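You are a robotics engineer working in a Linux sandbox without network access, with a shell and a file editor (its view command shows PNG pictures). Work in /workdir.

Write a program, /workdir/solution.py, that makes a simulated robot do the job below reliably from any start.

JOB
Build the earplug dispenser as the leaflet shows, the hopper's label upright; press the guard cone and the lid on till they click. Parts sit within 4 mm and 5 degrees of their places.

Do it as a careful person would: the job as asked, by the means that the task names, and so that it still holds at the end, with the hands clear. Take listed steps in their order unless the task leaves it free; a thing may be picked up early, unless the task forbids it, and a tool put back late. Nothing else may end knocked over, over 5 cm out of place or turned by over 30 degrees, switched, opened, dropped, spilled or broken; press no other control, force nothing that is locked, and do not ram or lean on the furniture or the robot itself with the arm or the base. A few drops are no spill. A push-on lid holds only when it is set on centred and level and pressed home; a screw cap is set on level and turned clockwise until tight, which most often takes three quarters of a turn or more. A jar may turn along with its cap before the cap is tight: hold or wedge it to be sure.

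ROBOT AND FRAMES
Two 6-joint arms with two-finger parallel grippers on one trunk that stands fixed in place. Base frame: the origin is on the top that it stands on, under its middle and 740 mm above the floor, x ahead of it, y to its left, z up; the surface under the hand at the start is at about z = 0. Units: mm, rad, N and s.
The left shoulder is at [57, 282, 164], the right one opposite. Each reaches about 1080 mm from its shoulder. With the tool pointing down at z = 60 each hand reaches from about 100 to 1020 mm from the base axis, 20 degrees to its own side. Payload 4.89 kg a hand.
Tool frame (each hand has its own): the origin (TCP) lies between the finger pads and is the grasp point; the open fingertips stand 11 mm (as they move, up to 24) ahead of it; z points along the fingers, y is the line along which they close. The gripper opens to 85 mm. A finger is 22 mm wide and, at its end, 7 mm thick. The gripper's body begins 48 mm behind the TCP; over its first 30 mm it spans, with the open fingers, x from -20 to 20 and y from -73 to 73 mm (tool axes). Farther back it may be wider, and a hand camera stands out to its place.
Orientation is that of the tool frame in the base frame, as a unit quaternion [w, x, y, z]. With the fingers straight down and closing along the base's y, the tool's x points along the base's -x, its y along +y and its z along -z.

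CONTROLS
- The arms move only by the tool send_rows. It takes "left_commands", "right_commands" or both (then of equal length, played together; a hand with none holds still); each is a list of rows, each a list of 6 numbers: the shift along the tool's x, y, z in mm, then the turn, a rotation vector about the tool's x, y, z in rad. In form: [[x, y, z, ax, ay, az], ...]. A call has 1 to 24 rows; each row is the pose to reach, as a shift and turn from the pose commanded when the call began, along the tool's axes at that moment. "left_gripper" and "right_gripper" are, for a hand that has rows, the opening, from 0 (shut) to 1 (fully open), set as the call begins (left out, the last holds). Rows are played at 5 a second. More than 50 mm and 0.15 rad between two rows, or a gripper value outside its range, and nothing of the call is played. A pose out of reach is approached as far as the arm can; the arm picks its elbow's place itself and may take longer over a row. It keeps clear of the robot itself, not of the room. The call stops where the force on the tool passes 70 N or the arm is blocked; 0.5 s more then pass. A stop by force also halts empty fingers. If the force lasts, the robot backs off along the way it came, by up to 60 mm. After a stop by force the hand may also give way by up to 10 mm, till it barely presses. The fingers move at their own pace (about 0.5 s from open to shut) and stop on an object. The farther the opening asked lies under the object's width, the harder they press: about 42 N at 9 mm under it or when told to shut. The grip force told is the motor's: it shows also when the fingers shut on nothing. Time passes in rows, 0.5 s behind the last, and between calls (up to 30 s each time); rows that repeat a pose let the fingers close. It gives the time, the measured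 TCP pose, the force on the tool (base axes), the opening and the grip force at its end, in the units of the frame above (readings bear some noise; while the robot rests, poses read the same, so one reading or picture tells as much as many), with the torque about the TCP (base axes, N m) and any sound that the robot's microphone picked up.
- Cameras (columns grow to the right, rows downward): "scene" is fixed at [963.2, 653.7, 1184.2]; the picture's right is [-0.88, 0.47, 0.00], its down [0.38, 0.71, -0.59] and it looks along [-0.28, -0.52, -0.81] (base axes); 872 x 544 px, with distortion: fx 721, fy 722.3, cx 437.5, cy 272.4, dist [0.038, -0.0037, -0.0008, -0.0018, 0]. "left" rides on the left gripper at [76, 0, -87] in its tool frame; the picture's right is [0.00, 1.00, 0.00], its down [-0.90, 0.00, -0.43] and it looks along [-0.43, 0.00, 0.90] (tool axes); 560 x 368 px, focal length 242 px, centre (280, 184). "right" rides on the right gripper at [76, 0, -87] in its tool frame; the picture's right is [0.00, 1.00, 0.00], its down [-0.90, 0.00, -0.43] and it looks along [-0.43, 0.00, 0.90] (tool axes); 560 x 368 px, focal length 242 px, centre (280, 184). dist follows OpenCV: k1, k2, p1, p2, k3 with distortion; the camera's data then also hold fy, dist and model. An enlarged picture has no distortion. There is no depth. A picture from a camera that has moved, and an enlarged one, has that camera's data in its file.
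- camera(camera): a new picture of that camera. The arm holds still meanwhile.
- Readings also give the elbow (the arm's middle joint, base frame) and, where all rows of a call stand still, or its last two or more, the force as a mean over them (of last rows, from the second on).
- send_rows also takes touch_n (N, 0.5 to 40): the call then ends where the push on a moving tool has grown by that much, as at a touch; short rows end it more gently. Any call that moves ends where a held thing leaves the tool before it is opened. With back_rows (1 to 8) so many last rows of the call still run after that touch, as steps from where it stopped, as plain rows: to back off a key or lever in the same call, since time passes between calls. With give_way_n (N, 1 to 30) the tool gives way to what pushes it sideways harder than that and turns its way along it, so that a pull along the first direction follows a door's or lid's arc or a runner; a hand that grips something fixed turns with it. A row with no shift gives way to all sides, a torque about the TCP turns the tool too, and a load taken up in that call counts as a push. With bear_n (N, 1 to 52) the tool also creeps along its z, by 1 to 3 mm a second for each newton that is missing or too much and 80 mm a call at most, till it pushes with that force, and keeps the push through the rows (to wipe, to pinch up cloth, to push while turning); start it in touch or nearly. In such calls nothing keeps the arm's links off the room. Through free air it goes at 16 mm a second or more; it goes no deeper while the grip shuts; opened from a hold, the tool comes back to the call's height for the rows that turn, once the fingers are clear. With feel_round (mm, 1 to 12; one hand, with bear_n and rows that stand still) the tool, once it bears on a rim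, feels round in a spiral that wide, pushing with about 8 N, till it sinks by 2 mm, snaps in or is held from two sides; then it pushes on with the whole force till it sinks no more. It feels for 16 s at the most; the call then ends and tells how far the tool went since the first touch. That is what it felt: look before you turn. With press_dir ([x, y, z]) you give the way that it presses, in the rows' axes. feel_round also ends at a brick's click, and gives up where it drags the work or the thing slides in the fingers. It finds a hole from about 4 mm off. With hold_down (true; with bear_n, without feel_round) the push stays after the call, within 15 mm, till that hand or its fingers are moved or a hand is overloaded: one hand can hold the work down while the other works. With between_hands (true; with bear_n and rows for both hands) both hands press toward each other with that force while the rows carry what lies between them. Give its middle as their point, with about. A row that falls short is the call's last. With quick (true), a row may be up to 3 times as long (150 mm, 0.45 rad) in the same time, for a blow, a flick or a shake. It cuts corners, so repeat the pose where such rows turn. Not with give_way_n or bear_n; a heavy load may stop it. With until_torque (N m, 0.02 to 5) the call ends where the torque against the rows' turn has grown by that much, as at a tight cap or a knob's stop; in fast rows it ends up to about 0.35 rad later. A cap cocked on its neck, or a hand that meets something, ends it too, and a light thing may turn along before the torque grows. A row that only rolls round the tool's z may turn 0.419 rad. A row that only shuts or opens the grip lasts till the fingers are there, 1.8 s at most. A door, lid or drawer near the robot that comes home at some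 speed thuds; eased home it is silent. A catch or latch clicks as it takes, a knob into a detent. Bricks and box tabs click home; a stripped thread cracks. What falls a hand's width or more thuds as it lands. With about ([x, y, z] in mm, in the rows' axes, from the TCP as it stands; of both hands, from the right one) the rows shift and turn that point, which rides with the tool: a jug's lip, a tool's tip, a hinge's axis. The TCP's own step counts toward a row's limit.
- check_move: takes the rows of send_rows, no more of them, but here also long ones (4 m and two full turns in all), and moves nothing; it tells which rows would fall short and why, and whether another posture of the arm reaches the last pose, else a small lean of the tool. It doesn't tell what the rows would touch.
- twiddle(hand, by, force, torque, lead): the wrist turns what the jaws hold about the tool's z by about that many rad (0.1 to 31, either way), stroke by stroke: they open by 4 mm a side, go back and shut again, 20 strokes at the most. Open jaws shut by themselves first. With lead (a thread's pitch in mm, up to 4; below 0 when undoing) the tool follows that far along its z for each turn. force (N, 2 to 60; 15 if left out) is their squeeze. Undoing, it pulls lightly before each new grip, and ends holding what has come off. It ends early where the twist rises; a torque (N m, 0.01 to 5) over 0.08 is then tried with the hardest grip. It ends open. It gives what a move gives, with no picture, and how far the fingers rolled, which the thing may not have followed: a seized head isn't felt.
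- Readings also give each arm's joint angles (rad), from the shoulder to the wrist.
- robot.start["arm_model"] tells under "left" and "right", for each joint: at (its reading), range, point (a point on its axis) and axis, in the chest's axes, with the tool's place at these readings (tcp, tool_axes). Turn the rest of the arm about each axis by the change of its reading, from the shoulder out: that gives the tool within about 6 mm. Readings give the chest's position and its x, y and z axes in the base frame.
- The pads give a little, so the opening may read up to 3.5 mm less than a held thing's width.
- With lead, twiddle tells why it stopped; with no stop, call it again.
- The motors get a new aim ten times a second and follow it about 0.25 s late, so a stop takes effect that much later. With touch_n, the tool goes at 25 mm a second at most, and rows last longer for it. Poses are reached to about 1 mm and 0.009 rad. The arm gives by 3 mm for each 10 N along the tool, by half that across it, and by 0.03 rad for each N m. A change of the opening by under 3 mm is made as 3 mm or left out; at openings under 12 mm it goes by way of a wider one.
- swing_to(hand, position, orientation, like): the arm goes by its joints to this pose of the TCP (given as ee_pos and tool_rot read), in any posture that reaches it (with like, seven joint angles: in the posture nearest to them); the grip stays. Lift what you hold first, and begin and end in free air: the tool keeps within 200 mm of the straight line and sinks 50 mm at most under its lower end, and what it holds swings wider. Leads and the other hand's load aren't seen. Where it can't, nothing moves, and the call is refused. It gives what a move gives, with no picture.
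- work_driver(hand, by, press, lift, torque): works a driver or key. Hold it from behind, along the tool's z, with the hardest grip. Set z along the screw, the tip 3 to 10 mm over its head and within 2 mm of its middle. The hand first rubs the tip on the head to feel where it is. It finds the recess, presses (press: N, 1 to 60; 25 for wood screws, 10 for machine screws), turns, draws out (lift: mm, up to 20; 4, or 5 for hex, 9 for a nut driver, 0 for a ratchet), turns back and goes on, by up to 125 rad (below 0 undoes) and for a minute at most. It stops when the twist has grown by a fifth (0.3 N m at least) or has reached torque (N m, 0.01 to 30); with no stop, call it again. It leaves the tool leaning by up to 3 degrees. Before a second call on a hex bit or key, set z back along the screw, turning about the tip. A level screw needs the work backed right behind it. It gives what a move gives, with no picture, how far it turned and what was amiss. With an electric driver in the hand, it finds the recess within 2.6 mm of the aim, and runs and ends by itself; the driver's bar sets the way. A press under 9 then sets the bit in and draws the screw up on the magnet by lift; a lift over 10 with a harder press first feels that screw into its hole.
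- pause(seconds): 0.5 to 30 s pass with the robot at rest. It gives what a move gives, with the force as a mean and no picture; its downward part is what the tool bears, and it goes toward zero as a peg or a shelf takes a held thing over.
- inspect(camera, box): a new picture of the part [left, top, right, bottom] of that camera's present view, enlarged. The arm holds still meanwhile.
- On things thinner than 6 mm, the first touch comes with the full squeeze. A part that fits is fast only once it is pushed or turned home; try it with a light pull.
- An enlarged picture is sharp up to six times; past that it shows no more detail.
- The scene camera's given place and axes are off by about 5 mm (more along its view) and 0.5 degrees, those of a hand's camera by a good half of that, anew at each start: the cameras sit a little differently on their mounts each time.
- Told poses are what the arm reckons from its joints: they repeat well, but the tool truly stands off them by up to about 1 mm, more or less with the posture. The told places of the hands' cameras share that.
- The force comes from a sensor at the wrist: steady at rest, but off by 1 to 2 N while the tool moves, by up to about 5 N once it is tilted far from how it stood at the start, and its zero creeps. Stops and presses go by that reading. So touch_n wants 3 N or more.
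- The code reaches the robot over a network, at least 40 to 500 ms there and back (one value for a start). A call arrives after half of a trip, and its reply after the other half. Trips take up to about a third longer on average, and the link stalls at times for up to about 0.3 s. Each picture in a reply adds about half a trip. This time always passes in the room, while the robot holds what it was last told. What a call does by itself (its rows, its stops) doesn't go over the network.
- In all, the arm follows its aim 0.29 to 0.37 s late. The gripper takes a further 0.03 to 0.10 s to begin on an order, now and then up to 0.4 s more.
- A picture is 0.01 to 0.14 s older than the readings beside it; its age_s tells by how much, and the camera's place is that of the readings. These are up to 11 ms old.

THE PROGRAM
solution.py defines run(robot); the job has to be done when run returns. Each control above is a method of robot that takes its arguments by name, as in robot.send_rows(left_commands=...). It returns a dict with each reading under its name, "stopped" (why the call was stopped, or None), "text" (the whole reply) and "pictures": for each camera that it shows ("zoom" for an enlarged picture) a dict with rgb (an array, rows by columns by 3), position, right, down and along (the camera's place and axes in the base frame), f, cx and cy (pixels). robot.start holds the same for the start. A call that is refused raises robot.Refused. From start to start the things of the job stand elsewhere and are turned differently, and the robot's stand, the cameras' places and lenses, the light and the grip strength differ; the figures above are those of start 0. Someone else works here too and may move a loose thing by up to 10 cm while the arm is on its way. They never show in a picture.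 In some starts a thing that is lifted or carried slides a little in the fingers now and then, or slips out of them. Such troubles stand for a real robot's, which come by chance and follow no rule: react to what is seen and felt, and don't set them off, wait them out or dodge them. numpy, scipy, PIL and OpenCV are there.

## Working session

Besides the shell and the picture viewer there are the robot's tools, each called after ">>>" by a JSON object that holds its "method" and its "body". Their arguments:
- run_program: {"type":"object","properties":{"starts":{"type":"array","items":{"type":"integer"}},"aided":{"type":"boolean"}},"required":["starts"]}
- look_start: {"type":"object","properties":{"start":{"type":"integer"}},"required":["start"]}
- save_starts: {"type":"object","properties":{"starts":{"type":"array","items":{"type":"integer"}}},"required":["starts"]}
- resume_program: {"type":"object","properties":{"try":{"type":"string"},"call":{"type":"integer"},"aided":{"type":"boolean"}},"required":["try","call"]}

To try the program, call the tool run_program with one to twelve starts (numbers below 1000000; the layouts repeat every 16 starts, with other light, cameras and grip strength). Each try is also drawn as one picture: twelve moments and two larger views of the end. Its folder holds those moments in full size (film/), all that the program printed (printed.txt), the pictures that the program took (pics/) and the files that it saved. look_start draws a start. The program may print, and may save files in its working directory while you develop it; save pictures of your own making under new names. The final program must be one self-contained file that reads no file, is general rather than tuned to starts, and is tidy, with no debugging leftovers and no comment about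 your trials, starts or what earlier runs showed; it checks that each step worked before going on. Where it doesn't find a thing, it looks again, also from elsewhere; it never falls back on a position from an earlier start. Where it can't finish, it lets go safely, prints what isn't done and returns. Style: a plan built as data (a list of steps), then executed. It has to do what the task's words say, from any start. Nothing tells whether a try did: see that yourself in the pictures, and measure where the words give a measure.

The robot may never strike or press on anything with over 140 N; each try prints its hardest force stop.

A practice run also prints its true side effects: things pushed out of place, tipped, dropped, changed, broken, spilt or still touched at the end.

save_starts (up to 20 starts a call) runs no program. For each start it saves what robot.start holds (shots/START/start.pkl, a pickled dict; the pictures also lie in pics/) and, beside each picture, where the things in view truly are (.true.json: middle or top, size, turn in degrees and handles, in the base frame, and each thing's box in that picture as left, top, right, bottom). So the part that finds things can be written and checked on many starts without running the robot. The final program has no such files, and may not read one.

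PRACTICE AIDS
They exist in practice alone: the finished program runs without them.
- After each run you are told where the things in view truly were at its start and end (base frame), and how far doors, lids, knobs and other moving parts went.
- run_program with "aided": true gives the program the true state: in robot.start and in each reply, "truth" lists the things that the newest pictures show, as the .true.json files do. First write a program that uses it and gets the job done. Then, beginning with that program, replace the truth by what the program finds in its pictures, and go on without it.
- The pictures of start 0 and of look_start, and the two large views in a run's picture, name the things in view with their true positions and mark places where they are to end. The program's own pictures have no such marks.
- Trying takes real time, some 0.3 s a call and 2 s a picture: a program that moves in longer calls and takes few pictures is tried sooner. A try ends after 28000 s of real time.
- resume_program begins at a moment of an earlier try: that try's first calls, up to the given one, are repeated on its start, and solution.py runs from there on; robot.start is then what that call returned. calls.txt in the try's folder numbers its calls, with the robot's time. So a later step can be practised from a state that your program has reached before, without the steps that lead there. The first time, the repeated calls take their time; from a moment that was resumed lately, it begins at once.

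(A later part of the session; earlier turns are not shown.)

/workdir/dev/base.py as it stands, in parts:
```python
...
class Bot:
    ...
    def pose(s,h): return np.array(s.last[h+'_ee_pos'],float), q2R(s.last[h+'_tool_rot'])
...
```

View /workdir/view/a.png

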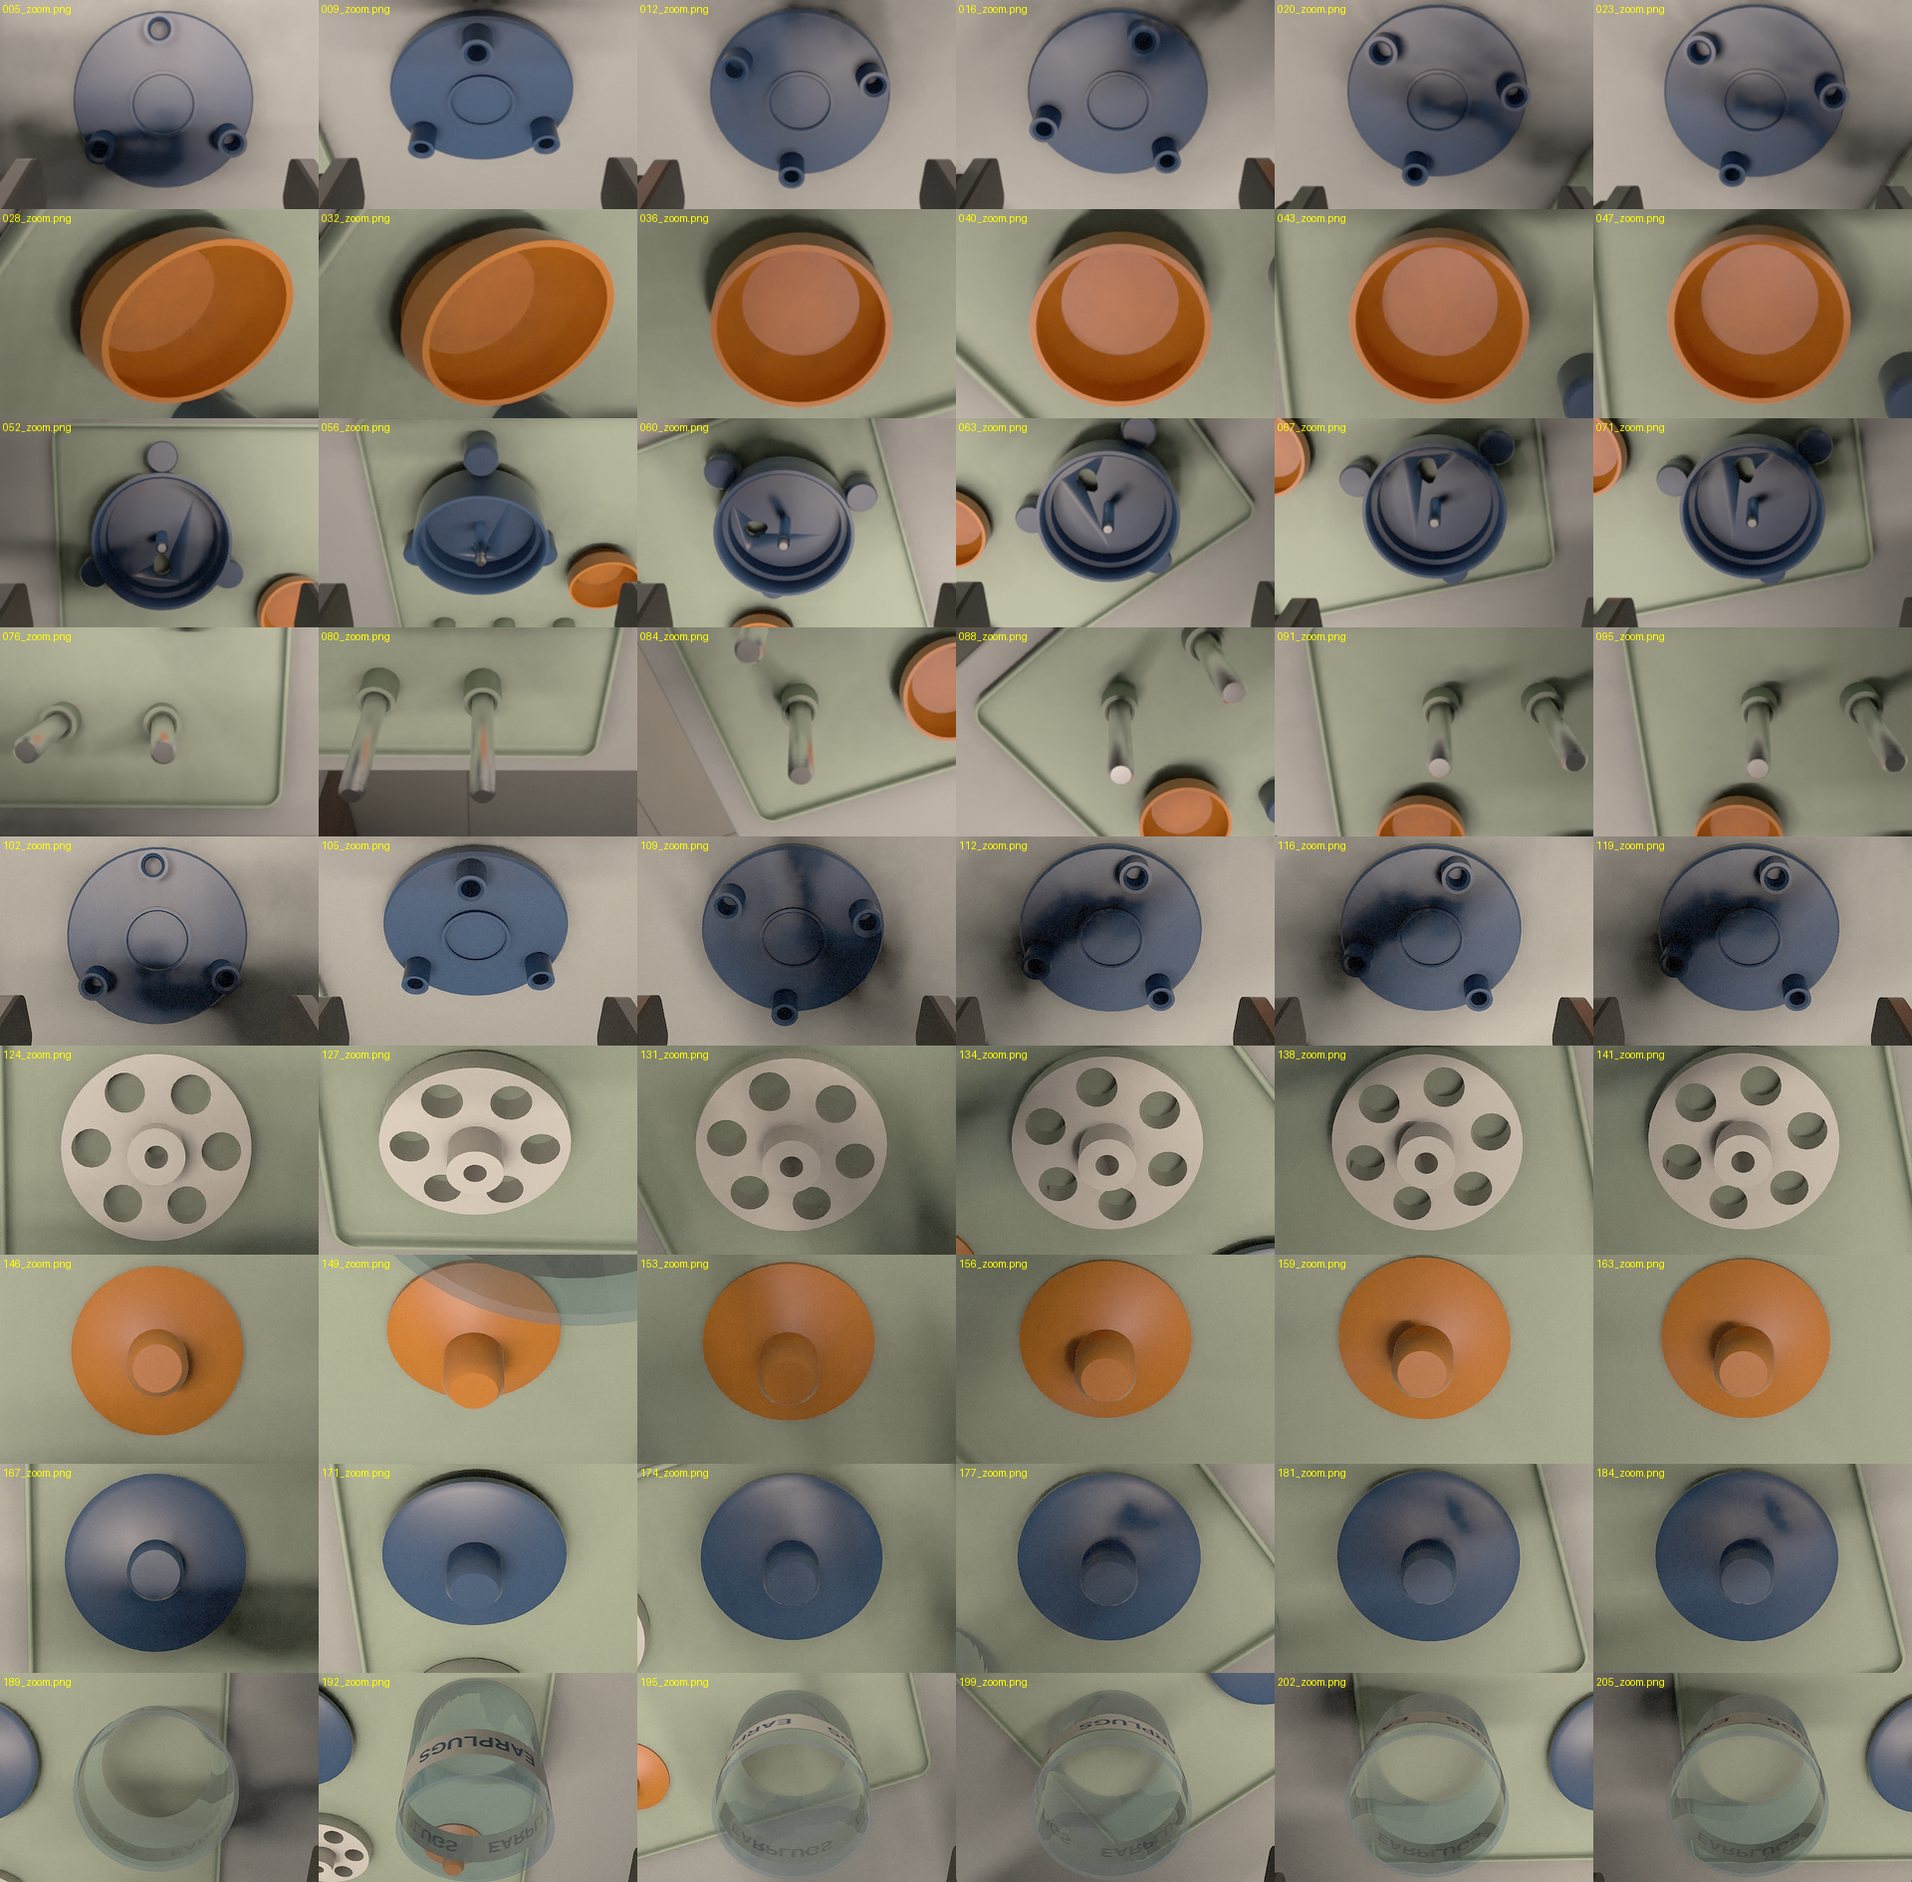

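```bash
cd /workdir; cat > dev/geo.py <<'EOF'
import numpy as np, cv2, pickle, sys
from scipy.spatial.transform import Rotation as Rot
from scipy.optimize import least_squares
from scipy.ndimage import gaussian_filter1d
def three(r,a0=90): return [(r*np.cos(np.radians(a0+120*k)),r*np.sin(np.radians(a0+120*k))) for k in range(3)]
# each model: params, function -> list of (x,y,profile,ring indices)
def foot(p):
    b=[(0,0,[(p['R'],0),(p['R'],p['h']-p['c']),(p['R']-p['c'],p['h']),(p['ro'],p['h']),(p['ro'],p['rh']),(p['rc'],p['rh']),(p['ri'],p['rz']),(p['ri'],p['h']),(0,p['h'])],[0,1,2,3,4,5,6,7])]
    for x,y in three(p['S']): b.append((x,y,[(p['so'],p['h']),(p['so'],p['sh']),(p['sc'],p['sh']),(p['si'],p['sz']),(p['si'],p['h'])],[0,1,2,3,4]))
    return b
def dish(p): return [(0,0,[(p['rb'],0),(p['rb'],p['zb']),(p['R'],p['z1']),(p['R'],p['H']),(p['ri'],p['H']),(p['rf'],p['zf']),(0,p['zf'])],[0,2,3,4,5])]
def housing(p):
    b=[(0,0,[(0,p['z0']),(p['R'],p['z0']),(p['R'],p['H']),(p['rc'],p['H']),(p['r1'],p['zc']),(p['r1'],p['z1']),(p['r2'],p['z1']),(p['r2'],p['z2']),(p['rs'],p['z2']),(p['rs'],p['zs1']),(p['rt'],p['zs']),(0,p['zs'])],[1,2,3,5,6,7,8,10])]
    for x,y in three(p['S']): b.append((x,y,[(p['rl'],0),(p['rl'],p['hl']-p['cl']),(p['rl']-p['cl'],p['hl']),(0,p['hl'])],[0,1,2]))
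    return b
def leg(p): return [(0,0,[(p['R'],0),(p['R'],p['h']),(p['ri'],p['h']),(p['ri'],0)],[0,1,2]),(0,0,[(p['r'],0),(p['r'],p['H']-p['c']),(p['rt'],p['H']),(0,p['H'])],[1,2])]
def wheel(p):
    b=[(0,0,[(p['R'],0),(p['R'],p['h']),(p['rh'],p['h']),(p['rh'],p['H']),(p['ri'],p['H']),(p['ri'],0)],[0,1,2,3,4])]
    for k in range(6): b.append((p['S']*np.cos(k*np.pi/3),p['S']*np.sin(k*np.pi/3),[(p['rp'],p['h']),(p['rp'],p['h']-.01)],[0]))
    return b
def cone(p): return [(0,0,[(p['R'],0),(p['R'],p['h']),(p['rk'],p['zk']),(p['rk'],p['zc']),(p['rt'],p['H']),(0,p['H'])],[0,1,2,3,4])]
def lid(p): return [(0,0,[(p['R'],p['z0']),(p['R'],p['h']),(p['rk'],p['zk']),(p['rk'],p['zc']),(p['rt'],p['H']),(0,p['H'])],[0,1,2,3,4])]
def hopper(p): return [(0,0,[(p['Rl'],p['l0']),(p['Rl'],p['l1'])],[0,1]),(0,0,[(p['R'],p['H']),(p['ri'],p['H'])],[0,1]),(0,0,[(p['R'],0),(p['ri'],0)],[0,1])]
M={'dispenser foot':(foot,dict(R=70,h=12,c=1,ro=26,rh=15,rc=24,ri=23,rz=14,S=57,so=10.5,sh=36,sc=8,si=6.5,sz=33),0,['R']),
'catch dish':(dish,dict(rb=22,zb=4,R=29,z1=14,H=24,ri=27,rf=20,zf=3),4,['H']),
'wheel housing':(housing,dict(z0=18,R=46,H=52,rc=44.5,r1=43,zc=48,z1=42,r2=39,z2=22,rs=3.5,zs1=53,rt=2.5,zs=55,S=57,rl=10.5,hl=24,cl=.7),4,[]),
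'dispenser leg':(leg,dict(R=10.5,h=20,ri=7.5,r=6,H=90,c=1.5,rt=5),4,[]),
'metering wheel':(wheel,dict(R=38,h=13,rh=11,H=28,ri=4.3,S=26,rp=7.8),4,[]),
'guard cone':(cone,dict(R=26,h=1.5,rk=9,zk=12,zc=26,rt=7,H=28),4,[]),
'hopper lid':(lid,dict(R=44,z0=8,h=11,rk=13,zk=16,zc=31,rt=11,H=33),4,[]),
'clear hopper':(hopper,dict(Rl=42.2,l0=62,l1=80,R=42,H=95,ri=39.5),4,[])}
def hidden(bodies,eye,X):
    d=eye-X; L=np.linalg.norm(d,axis=1); d=d/L[:,None]; hid=np.zeros(len(X),bool)
    for x,y,prof,_ in bodies:
        P=X-[x,y,0]
        for (r0,z0),(r1,z1) in zip(prof,prof[1:]):
            with np.errstate(all='ignore'):
                if abs(z1-z0)<1e-6:
                    t=(z0-P[:,2])/d[:,2]; r=np.hypot(P[:,0]+t*d[:,0],P[:,1]+t*d[:,1]); hid|=(t>.3)&(r>min(r0,r1))&(r<max(r0,r1))
                else:
                    k=(r1-r0)/(z1-z0); a0=r0+k*(P[:,2]-z0); a1=k*d[:,2]
                    A=d[:,0]**2+d[:,1]**2-a1**2; B=P[:,0]*d[:,0]+P[:,1]*d[:,1]-a0*a1; C=P[:,0]**2+P[:,1]**2-a0**2
                    s=np.sqrt(B*B-A*C)
                    for t in ((-B+s)/A,(-B-s)/A):
                        z=P[:,2]+t*d[:,2]; hid|=(t>.3)&(z>min(z0,z1))&(z<max(z0,z1))
    return hid
def pts(bodies,n=48):
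    a=np.arange(n)*2*np.pi/n; X=[];T=[]
    for x,y,prof,idx in bodies:
        for i in idx:
            r,z=prof[i]; X.append(np.c_[x+r*np.cos(a),y+r*np.sin(a),np.full(n,z)]); T.append(np.c_[-np.sin(a),np.cos(a),0*a])
    return np.vstack(X),np.vstack(T)
def cam(v,mount):
    p=v['pic']; C=np.c_[p['right'],p['down'],p['along']]; u,_,vt=np.linalg.svd(C); C=u@vt
    return p['position']+C@mount[:3], C@Rot.from_rotvec(mount[3:]).as_matrix()
def project(v,mount,X):
    pos,C=cam(v,mount); q=(X-pos)@C; p=v['pic']
    return q[:,:2]/q[:,2:]*p['f']+[p['cx']-.5,p['cy']-.5]
def world(pose,X): return X@Rot.from_euler('z',pose[3]).as_matrix().T+pose[:3]
def edges(img,uv,nr,rng):
    s=np.arange(-rng-3,rng+3.01,.5); tg=nr[:,::-1]*[1,-1]
    prof=0
    for o in (-2,-1,0,1,2):
        g=uv[:,None]+s[None,:,None]*nr[:,None]+o*tg[:,None]
        prof=prof+cv2.remap(img,g[...,0].astype('f4'),g[...,1].astype('f4'),cv2.INTER_LINEAR,borderMode=cv2.BORDER_REPLICATE)/5
    m=np.linalg.norm(gaussian_filter1d(prof,1.6,axis=1,order=1),axis=2)*2
    c=m[:,1:-1]; pk=(c>m[:,:-2])&(c>=m[:,2:])&(c>1.2)&(abs(s[1:-1])<=rng)
    off=s[1:-1]+.25*(m[:,:-2]-m[:,2:])/np.minimum(m[:,:-2]-2*c+m[:,2:],-1e-6)
    sc=np.where(pk,c/(c+2)*np.exp(-.5*(off/(rng/2))**2),0); j=sc.argmax(1); i=np.arange(len(j))
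    return off[i,j],np.where(pk[i,j],c[i,j],0)
def draw(v,uv,ok=None,k=2):
    im=(255*(v['pic']['rgb']/255.)**.6).astype('u1'); im=cv2.resize(im,None,fx=k,fy=k,interpolation=cv2.INTER_CUBIC)
    for i,p in enumerate((uv+.5)*k-.5): cv2.circle(im,(int(p[0]*8),int(p[1]*8)),10,(0,255,0) if ok is None or ok[i] else (255,0,0),-1,cv2.LINE_AA,3)
    return im
def fit(name,views,pose,mounts,fitmount=False,par=None):
    fn,p0,z0,fixed=M[name]; p0=dict(par or p0); keys=list(p0)
    nv=len(views)
    x=np.r_[[p0[k] for k in keys],pose,np.zeros(3*nv),mounts['left'],mounts['right']].astype(float); x0=x.copy(); nk=len(keys)
    def un(x):
        mo={'left':x[-12:-6],'right':x[-6:]}
        return dict(zip(keys,x[:nk])),x[nk:nk+4],[mo[v['hand']]+np.r_[x[nk+4+3*i:nk+7+3*i],0,0,0] for i,v in enumerate(views)]
    imgs=[v['pic']['rgb'].astype('f4') for v in views]
    # coarse: shift every view by itself
    shift=[]
    p,po,ms=un(x); B=fn(p); X,T=pts(B)
    for v,m,img in zip(views,ms,imgs):
        eye=(cam(v,m)[0]-po[:3])@Rot.from_euler('z',po[3]).as_matrix(); vis=~hidden(B,eye,X)
        uv=project(v,m,world(po,X[vis])); t=project(v,m,world(po,X[vis]+.1*T[vis]))-uv; t/=np.linalg.norm(t,axis=1)[:,None]; nr=t[:,::-1]*[1,-1]
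        g=cv2.GaussianBlur(img,(0,0),2); gx=cv2.Sobel(g,-1,1,0)/8; gy=cv2.Sobel(g,-1,0,1)/8
        best=(0,None)
        for dx in range(-40,41,2):
            for dy in range(-40,41,2):
                u=np.clip(np.round(uv+[dx,dy]).astype(int),0,[559,367]); a=np.linalg.norm(gx[u[:,1],u[:,0]]*nr[:,:1]+gy[u[:,1],u[:,0]]*nr[:,1:],axis=1); s=(a/(a+2)).mean()
                if s>best[0]: best=(s,(dx,dy))
        shift.append(np.array(best[1],float))
    for it,rng in enumerate((6,6,5,4,4,3,3,2.5,2.5,2)):
        p,po,ms=un(x); B=fn(p); X,T=pts(B); obs=[]
        for v,m,img,sh in zip(views,ms,imgs,shift):
            eye=(cam(v,m)[0]-po[:3])@Rot.from_euler('z',po[3]).as_matrix(); vis=~hidden(B,eye,X)
            uv=project(v,m,world(po,X)); t=project(v,m,world(po,X+.1*T))-uv; t/=np.linalg.norm(t,axis=1)[:,None]; nr=t[:,::-1]*[1,-1]
            if it==0: uv=uv+sh
            vis&=(uv>3).all(1)&(uv<[556,364]).all(1)
            off,st=edges(img,uv,nr,rng); obs.append((vis&(st>0),uv+off[:,None]*nr,nr,st/(st+3),vis,uv,off))
        sg=np.r_[[.001 if k in fixed or it<2 else 2 for k in keys],[10,10,.01,.1],np.full(3*nv,.5),np.tile([3,3,3,.006,.006,.006],2) if fitmount else np.full(12,1e-5)]
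        def res(x):
            p,po,ms=un(x); W=world(po,pts(fn(p))[0])
            return np.concatenate([(((project(v,m,W)-o[1])*o[2]).sum(1)*o[3])[o[0]] for v,m,o in zip(views,ms,obs)]+[(x-x0)/sg*.5])
        r=res(x); 
        for k in range(3):
            r=res(x); w=1/np.sqrt(1+(r/(rng/6))**2); w[-len(x):]=1
            if it==0 and k==0: w[:]=1
            J=np.array([(res(x+np.eye(len(x))[i]*1e-5)-r)/1e-5 for i in range(len(x))]).T
            x=x-np.linalg.lstsq(J*w[:,None],r*w,rcond=None)[0]
    p,po,ms=un(x)
    print(name,{k:round(float(v),2) for k,v in p.items()},np.round(po,2),'rms',np.median(abs(r)))
    print('  view shifts',np.round(x[nk+4:-12].reshape(-1,3),2).tolist())
    if fitmount: print('  mounts',np.round(x[-12:],4))
    ims=[draw(v,o[5][o[4]],(o[0]&(abs(o[6])<1))[o[4]]) for v,o in zip(views,obs)]
    cv2.imwrite('view/fit_%s.png'%name.split()[-1],np.vstack([np.hstack(ims[:2]),np.hstack(ims[2:4])])[...,::-1])
    return p,po,{'left':x[-12:-6],'right':x[-6:]}
if __name__=='__main__':
    D,T=pickle.load(open('runs/005_start14/views.pkl','rb'))
    mo={'left':np.zeros(6),'right':np.zeros(6)}
    for n in M:
        if len(sys.argv)>1 and n!='dispenser foot' and n.split()[-1] not in sys.argv: continue
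        t=T[n]; po=np.r_[t['centre'][:2],M[n][2],np.radians(t['yaw'])]
        if n=='wheel housing': po[:2]-=10.5*np.array([-np.sin(po[3]),np.cos(po[3])])
        if n=='dispenser foot':
            try: mo=pickle.load(open('dev/mo14.pkl','rb')); continue
            except Exception: pass
        p,po,m=fit(n,D[n],po,mo,n=='dispenser foot')
        if n=='dispenser foot': mo=m; pickle.dump(mo,open('dev/mo14.pkl','wb'))
EOF
time python3 dev/geo.py
```

```text
dispenser foot {'R': 70.0, 'h': 14.67, 'c': 0.0, 'ro': 26.72, 'rh': 17.95, 'rc': 24.31, 'ri': 23.01, 'rz': 14.61, 'S': 57.59, 'so': 10.79, 'sh': 37.05, 'sc': 8.35, 'si': 6.31, 'sz': 34.93} [513.68 -44.54  -0.    -2.57] rms 0.14007994229803344
  view shifts [[0.09, 0.07, -0.19], [0.25, 0.18, -0.02], [-0.35, 0.29, 0.12], [-0.13, -0.53, -0.14], [0.15, -0.07, 0.04], [-0.04, 0.1, 0.0], [-0.19, -0.48, 0.0], [-0.18, -0.02, -0.01], [0.24, 0.06, -0.01], [0.08, 0.16, -0.17], [0.15, 0.38, -0.07], [-0.05, -0.09, 0.12]]
  mounts [ 1.5098e+00  8.6060e-01 -5.3370e+00 -2.1000e-03  5.4000e-03 -1.0000e-04
 -1.2561e+00  1.3974e+00 -6.9619e+00  1.1000e-03 -2.6000e-03  2.2000e-03]
catch dish {'rb': 21.07, 'zb': 4.0, 'R': 28.76, 'z1': 12.68, 'H': 24.0, 'ri': 26.65, 'rf': 19.82, 'zf': 3.91} [ 567.78 -244.78    4.      1.57] rms 0.4820707630222738
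  view shifts [[-2.34, -0.4, 1.3], [-2.43, -0.49, 1.2], [-0.66, -0.9, 0.56], [0.52, -1.43, 0.13], [1.18, -0.82, 0.18], [1.1, -0.68, 0.57]]
wheel housing {'z0': 9.68, 'R': 45.34, 'H': 50.67, 'rc': 44.65, 'r1': 44.82, 'zc': 48.0, 'z1': 39.66, 'r2': 39.82, 'z2': 19.06, 'rs': 3.94, 'zs1': 53.0, 'rt': 2.58, 'zs': 58.75, 'S': 56.99, 'rl': 10.1, 'hl': 24.96, 'cl': 0.01} [ 507.52 -344.9     4.      1.56] rms 0.27254772259005877
  view shifts [[-0.29, 0.33, -0.2], [-0.06, 1.33, 0.46], [-0.32, 0.69, -0.02], [0.13, 0.54, 0.07], [0.18, 0.84, 0.04], [0.54, 0.81, -0.01]]
dispenser leg {'R': 11.31, 'h': 20.33, 'ri': 8.56, 'r': 6.17, 'H': 91.22, 'c': 3.83, 'rt': 5.27} [ 652.75 -260.44    4.      1.57] rms 0.2320366991817735
  view shifts [[0.19, -0.42, 0.84], [0.02, 0.03, 0.67], [-0.08, 0.13, -0.18], [-0.05, -0.04, -0.31], [0.13, 0.48, -0.62], [0.04, 0.42, -0.28]]
metering wheel {'R': 39.25, 'h': 12.42, 'rh': 11.37, 'H': 27.91, 'ri': 4.58, 'S': 26.85, 'rp': 8.14} [594.   181.9    4.     1.55] rms 0.06572957559569631
  view shifts [[-0.11, -0.25, -0.09], [0.05, -0.73, -0.01], [-0.19, -0.26, -0.01], [-0.3, -0.33, -0.05], [-0.12, -0.22, 0.04], [-0.27, -0.04, 0.07]]
guard cone {'R': 27.31, 'h': 0.11, 'rk': 9.27, 'zk': 12.13, 'zc': 25.65, 'rt': 7.22, 'H': 28.65} [596.59 291.73   4.     1.55] rms 0.16294712780368117
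  view shifts [[-0.36, 0.22, -0.22], [-0.02, 0.08, -0.05], [0.25, 0.25, -0.44], [-0.35, -0.52, 0.05], [-0.01, 0.17, 0.44], [-0.22, 0.11, 0.28]]
hopper lid {'R': 45.25, 'z0': 7.04, 'h': 11.21, 'rk': 13.37, 'zk': 13.32, 'zc': 30.95, 'rt': 11.31, 'H': 33.85} [474.07 183.27   4.     1.55] rms 0.07433345705917578
  view shifts [[-0.27, -0.29, 0.11], [0.09, -0.04, 0.2], [-0.34, 0.2, -0.01], [-0.09, -0.14, -0.23], [-0.06, 0.19, -0.07], [0.01, 0.36, 0.04]]
clear hopper {'Rl': 41.91, 'l0': 64.23, 'l1': 80.79, 'R': 41.81, 'H': 97.14, 'ri': 39.43} [478.15 309.39   4.    -1.61] rms 0.36944109814836773
  view shifts [[-0.39, 1.6, 0.11], [0.52, 0.7, 0.11], [-0.57, 0.8, -0.16], [-0.3, 0.51, -0.2], [0.7, 1.4, 0.47], [0.43, 1.33, 0.38]]
real	0m20.390s
user	0m31.057s
sys	0m0.464s
```

```bash
cd /workdir; rm dev/mo14.pkl; sed -i "s/dict(R=70,h=12,c=1,ro=26,rh=15,rc=24,ri=23,rz=14,S=57,so=10.5,sh=36,sc=8,si=6.5,sz=33)/dict(R=68,h=14,c=1,ro=26,rh=17,rc=24,ri=22.5,rz=15,S=56,so=10.5,sh=36,sc=8,si=6.3,sz=34)/" dev/geo.py; python3 dev/geo.py
```

```text
dispenser foot {'R': 68.0, 'h': 13.98, 'c': -0.01, 'ro': 25.96, 'rh': 17.17, 'rc': 23.62, 'ri': 22.35, 'rz': 13.92, 'S': 55.95, 'so': 10.48, 'sh': 35.73, 'sc': 8.12, 'si': 6.13, 'sz': 33.67} [513.55 -44.63   0.    -2.57] rms 0.1391567909815657
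  view shifts [[0.01, 0.37, 0.02], [0.17, 0.16, -0.06], [-0.26, 0.37, 0.22], [-0.01, -0.28, 0.02], [0.11, -0.4, -0.08], [-0.06, -0.2, -0.08], [-0.35, -0.34, 0.15], [-0.31, -0.28, -0.16], [0.26, 0.01, -0.01], [0.17, 0.23, -0.09], [0.24, 0.43, -0.0], [0.03, -0.04, 0.2]]
  mounts [ 1.5231e+00  4.9620e-01  3.1465e+00 -2.0000e-03  5.4000e-03 -1.0000e-04
 -1.2162e+00  8.1370e-01  1.1888e+00  1.1000e-03 -2.6000e-03  2.2000e-03]
catch dish {'rb': 21.09, 'zb': 4.0, 'R': 29.0, 'z1': 12.93, 'H': 24.0, 'ri': 26.87, 'rf': 20.01, 'zf': 4.02} [ 567.69 -242.88    4.      1.57] rms 0.07855401603063086
  view shifts [[0.26, -0.14, -0.23], [0.29, -0.1, -0.14], [0.05, 0.37, -0.05], [0.24, 0.3, -0.1], [-0.06, 0.12, -0.18], [-0.02, 0.19, 0.18]]
wheel housing {'z0': 13.97, 'R': 45.79, 'H': 44.67, 'rc': 43.65, 'r1': 43.89, 'zc': 48.0, 'z1': 37.12, 'r2': 38.94, 'z2': 16.91, 'rs': 3.81, 'zs1': 53.0, 'rt': 2.51, 'zs': 55.81, 'S': 56.17, 'rl': 10.55, 'hl': 21.02, 'cl': 0.05} [ 507.11 -344.8     4.      1.57] rms 0.2333497754351549
  view shifts [[-0.17, 0.43, -0.18], [0.08, 0.19, 0.18], [-0.22, 0.25, -0.01], [0.18, 0.33, 0.26], [-0.04, 0.32, -0.06], [0.33, 0.33, -0.24]]
dispenser leg {'R': 10.98, 'h': 19.78, 'ri': 8.33, 'r': 6.15, 'H': 88.47, 'c': 2.08, 'rt': 5.25} [ 652.5  -260.53    4.      1.57] rms 0.23918785750332938
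  view shifts [[0.12, 0.21, -0.08], [-0.07, -0.39, 0.85], [0.09, -0.01, 0.16], [0.18, 0.11, -0.09], [0.07, 0.31, -0.5], [-0.0, 0.31, -0.32]]
metering wheel {'R': 38.08, 'h': 12.1, 'rh': 11.03, 'H': 27.12, 'ri': 4.44, 'S': 26.05, 'rp': 7.9} [593.83 181.78   4.     1.55] rms 0.06533035900076303
  view shifts [[-0.3, -0.11, 0.01], [-0.1, -0.73, -0.11], [-0.13, -0.19, -0.01], [-0.18, -0.08, 0.03], [-0.26, -0.27, -0.02], [-0.36, -0.1, 0.01]]
guard cone {'R': 27.16, 'h': 0.0, 'rk': 9.05, 'zk': 10.07, 'zc': 23.27, 'rt': 7.05, 'H': 26.17} [596.16 291.82   4.     1.55] rms 0.08331393263857653
  view shifts [[-0.28, -0.24, 0.02], [0.07, -1.26, -0.22], [-0.01, -0.57, -0.02], [-0.28, -0.7, 0.28], [-0.35, -0.39, -0.08], [-0.55, -0.44, -0.18]]
hopper lid {'R': 43.9, 'z0': 6.95, 'h': 11.0, 'rk': 12.97, 'zk': 13.04, 'zc': 30.15, 'rt': 10.98, 'H': 32.96} [473.93 183.16   4.     1.55] rms 0.07419664205931693
  view shifts [[-0.44, -0.12, 0.16], [-0.06, -0.06, 0.12], [-0.35, 0.25, -0.03], [0.03, 0.13, -0.14], [-0.18, 0.16, -0.11], [-0.11, 0.33, 0.0]]
clear hopper {'Rl': 42.27, 'l0': 64.51, 'l1': 79.69, 'R': 41.93, 'H': 94.67, 'ri': 39.41} [477.56 310.21   4.    -1.61] rms 0.13208264067366748
  view shifts [[-0.39, 0.06, 0.02], [-0.18, -0.26, 0.06], [-0.09, -0.03, -0.12], [-0.24, 0.03, 0.05], [-0.17, 0.1, 0.01], [-0.29, 0.02, -0.03]]
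```

View /workdir/view/fit_foot.png

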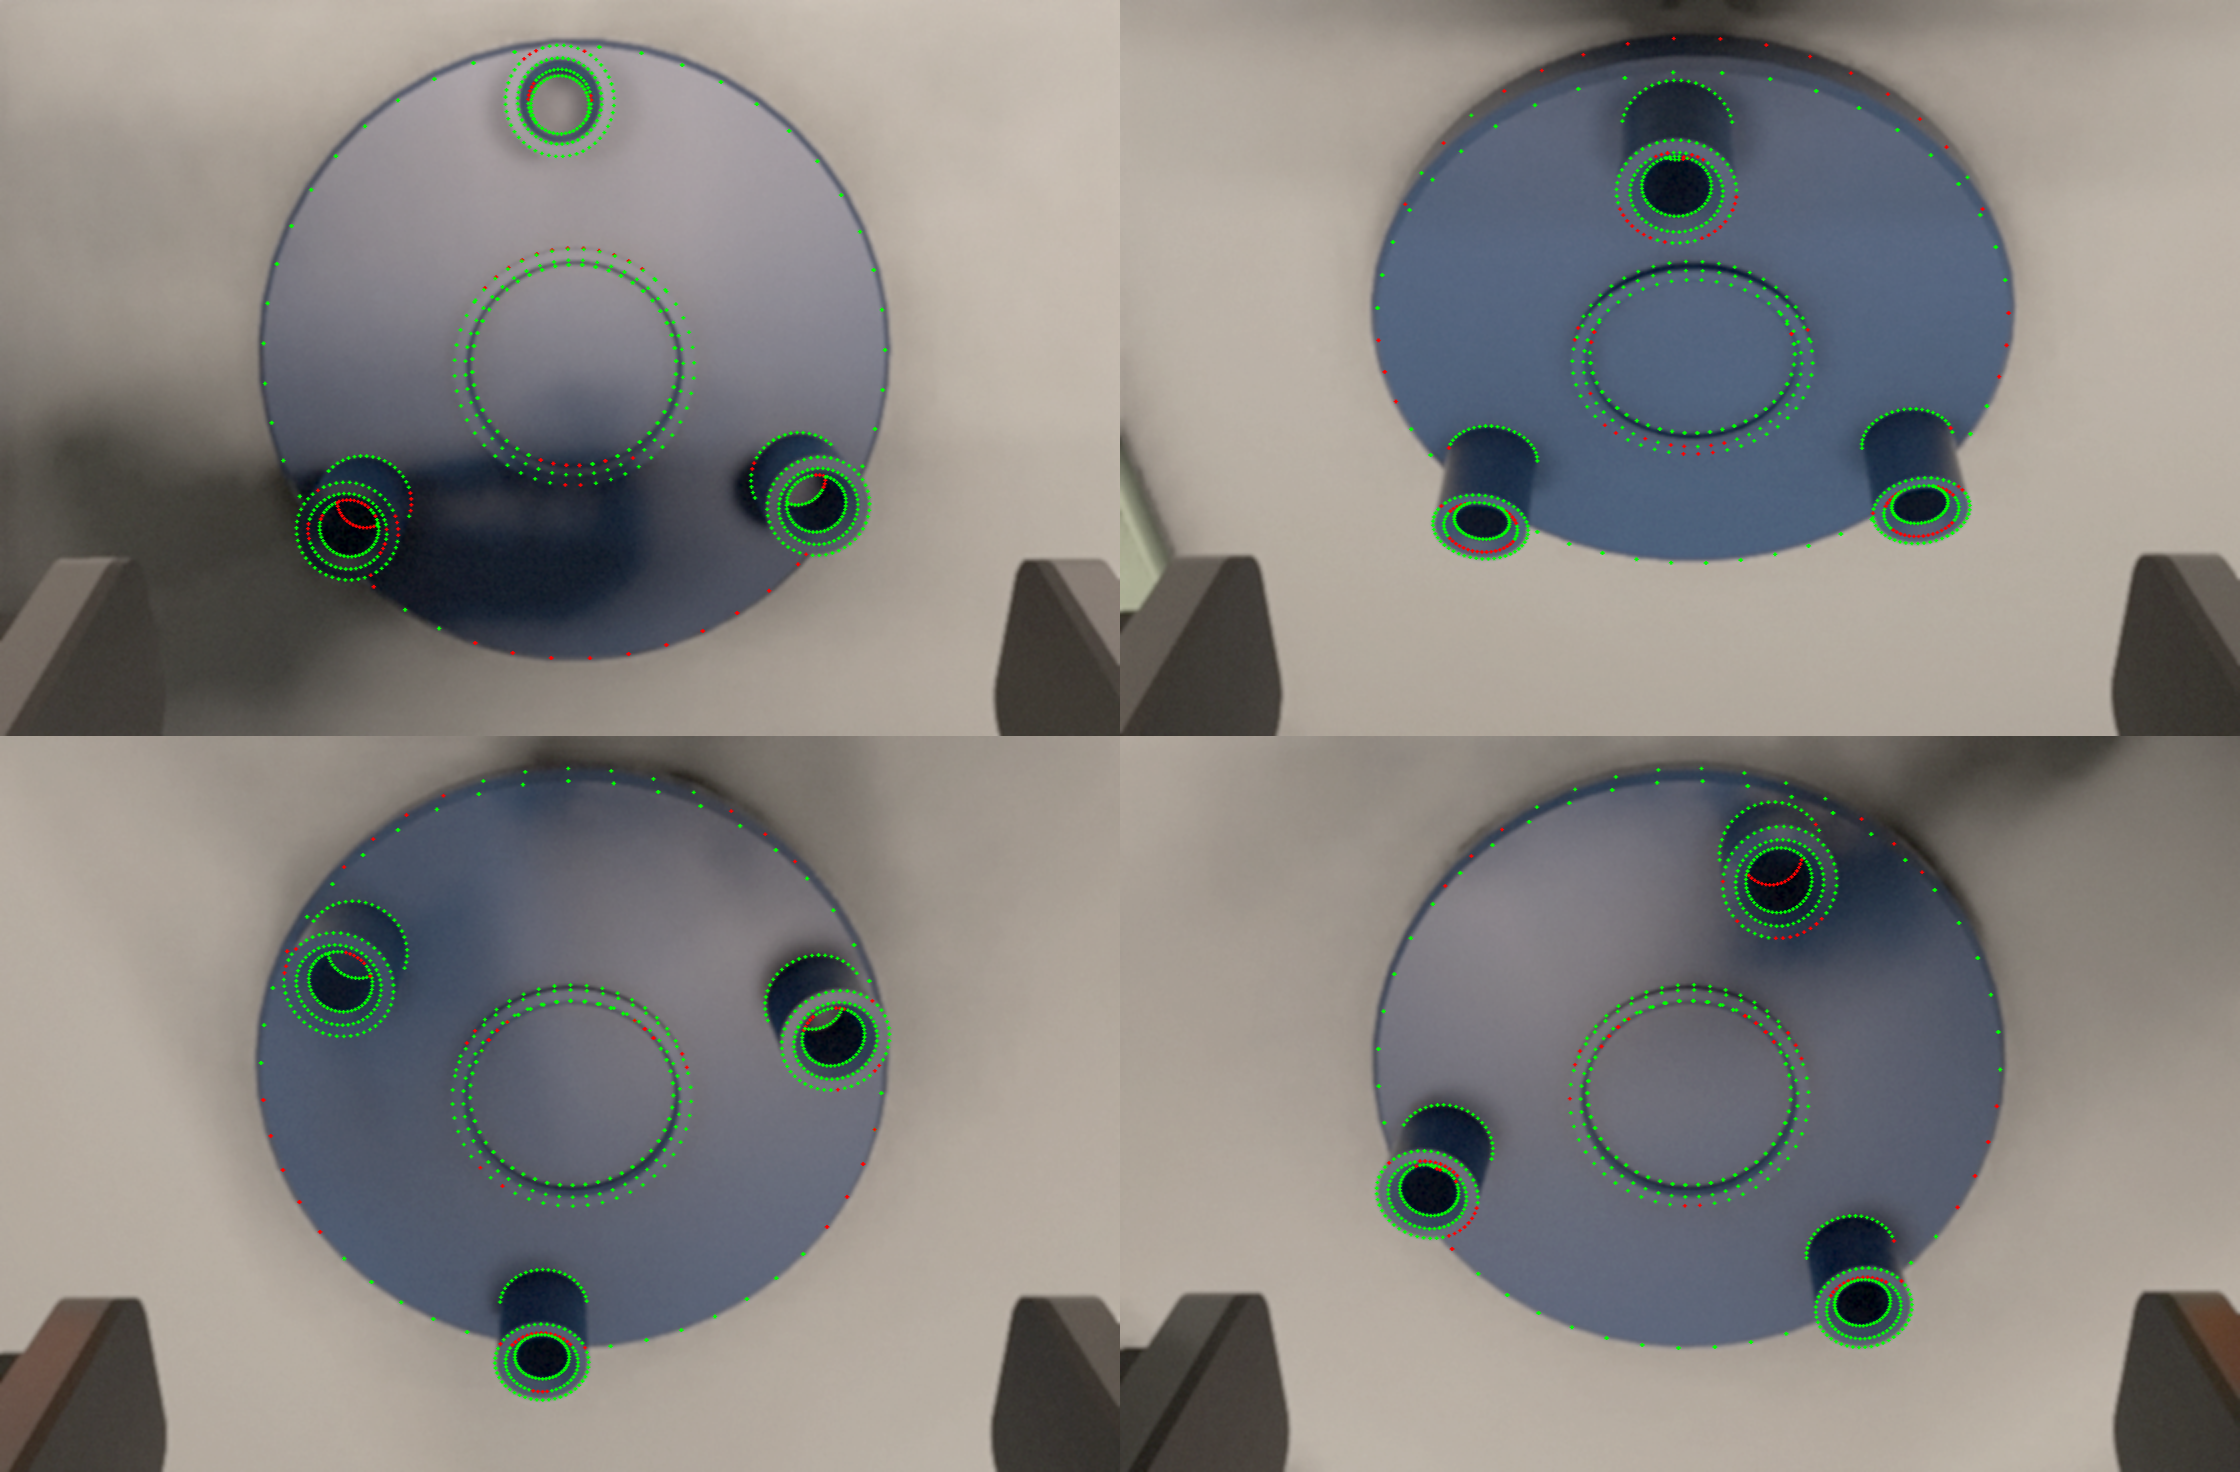

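```bash
cd /workdir; rm dev/mo14.pkl; python3 - <<'EOF'
s=open('dev/geo.py').read()
s=s.replace("(p['R'],p['h']-p['c']),(p['R']-p['c'],p['h'])","(p['R'],p['zc']),(p['Rc'],p['h'])")
s=s.replace("dict(R=68,h=14,c=1,ro=26,rh=17,rc=24,ri=22.5,rz=15,S=56,so=10.5,sh=36,sc=8,si=6.3,sz=34),0,['R']","dict(R=70,zc=12,Rc=68,h=14,ro=26,rh=17,rc=23.6,ri=22.3,rz=15.5,S=56,so=10.5,sh=36,sc=8.2,si=6.2,sz=34),0,['S']")
s=s.replace("dict(z0=18,R=46,H=52,rc=44.5,r1=43,zc=48,z1=42,r2=39,z2=22,rs=3.5,zs1=53,rt=2.5,zs=55,S=57,rl=10.5,hl=24,cl=.7)","dict(z0=14,R=46,H=45,rc=44,r1=42.5,zc=43,z1=36,r2=39,z2=17,rs=4,zs1=53,rt=2.5,zs=55,S=56,rl=10.5,hl=21,cl=.01)").replace("[1,2,3,5,6,7,8,10]","[1,2,3,4,5,6,7,8,10]")
s=s.replace("dict(R=10.5,h=20,ri=7.5,r=6,H=90,c=1.5,rt=5)","dict(R=11,h=20,ri=8.3,r=6,H=90,c=1.5,rt=4.5)")
s=s.replace("k=2):","k=1.5):")
open('dev/geo.py','w').write(s)
EOF
python3 dev/geo.py | grep -v shifts; python3 -c "
import cv2,numpy as np
a=[cv2.imread(f'view/fit_{n}.png') for n in ('housing','leg','hopper')]
cv2.imwrite('view/a.png',np.vstack([a[0],a[1][:552],a[2][:552]]))"
```

```text
dispenser foot {'R': 69.93, 'zc': 9.98, 'Rc': 68.06, 'h': 12.45, 'ro': 25.98, 'rh': 15.61, 'rc': 23.64, 'ri': 22.35, 'rz': 14.65, 'S': 56.0, 'so': 10.49, 'sh': 34.17, 'sc': 8.13, 'si': 6.14, 'sz': 32.11} [513.55 -44.63   0.    -2.57] rms 0.12967220764637144
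  mounts [ 1.5616e+00 -3.1430e-01  4.3968e+00 -2.6000e-03  5.2000e-03 -1.0000e-04
 -1.2380e+00  4.4000e-02  2.3185e+00  7.0000e-04 -2.6000e-03  2.3000e-03]
catch dish {'rb': 20.93, 'zb': 4.0, 'R': 28.89, 'z1': 12.97, 'H': 24.0, 'ri': 26.77, 'rf': 19.93, 'zf': 4.12} [ 567.94 -242.72    4.      1.57] rms 0.07943447052746488
wheel housing {'z0': 12.5, 'R': 45.84, 'H': 43.1, 'rc': 43.71, 'r1': 42.21, 'zc': 40.74, 'z1': 35.63, 'r2': 38.98, 'z2': 15.4, 'rs': 3.84, 'zs1': 53.0, 'rt': 2.52, 'zs': 54.27, 'S': 55.72, 'rl': 11.12, 'hl': 18.93, 'cl': -0.02} [ 507.1  -344.81    4.      1.56] rms 0.19412024252816465
dispenser leg {'R': 10.98, 'h': 19.62, 'ri': 8.31, 'r': 5.79, 'H': 89.33, 'c': 1.97, 'rt': 4.51} [ 652.66 -260.65    4.      1.57] rms 0.17228931136823802
metering wheel {'R': 38.05, 'h': 10.99, 'rh': 11.02, 'H': 25.98, 'ri': 4.44, 'S': 26.02, 'rp': 7.89} [593.84 181.71   4.     1.55] rms 0.06360047809851044
guard cone {'R': 27.04, 'h': 0.0, 'rk': 9.01, 'zk': 10.0, 'zc': 23.13, 'rt': 7.02, 'H': 26.01} [596.17 291.63   4.     1.55] rms 0.08036437898201107
hopper lid {'R': 43.85, 'z0': 5.93, 'h': 9.98, 'rk': 12.96, 'zk': 12.0, 'zc': 29.08, 'rt': 10.97, 'H': 31.88} [473.93 183.08   4.     1.55] rms 0.07807484227638117
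clear hopper {'Rl': 42.11, 'l0': 64.15, 'l1': 79.25, 'R': 41.78, 'H': 94.16, 'ri': 39.27} [477.57 310.06   4.    -1.61] rms 0.14134731844605208
```

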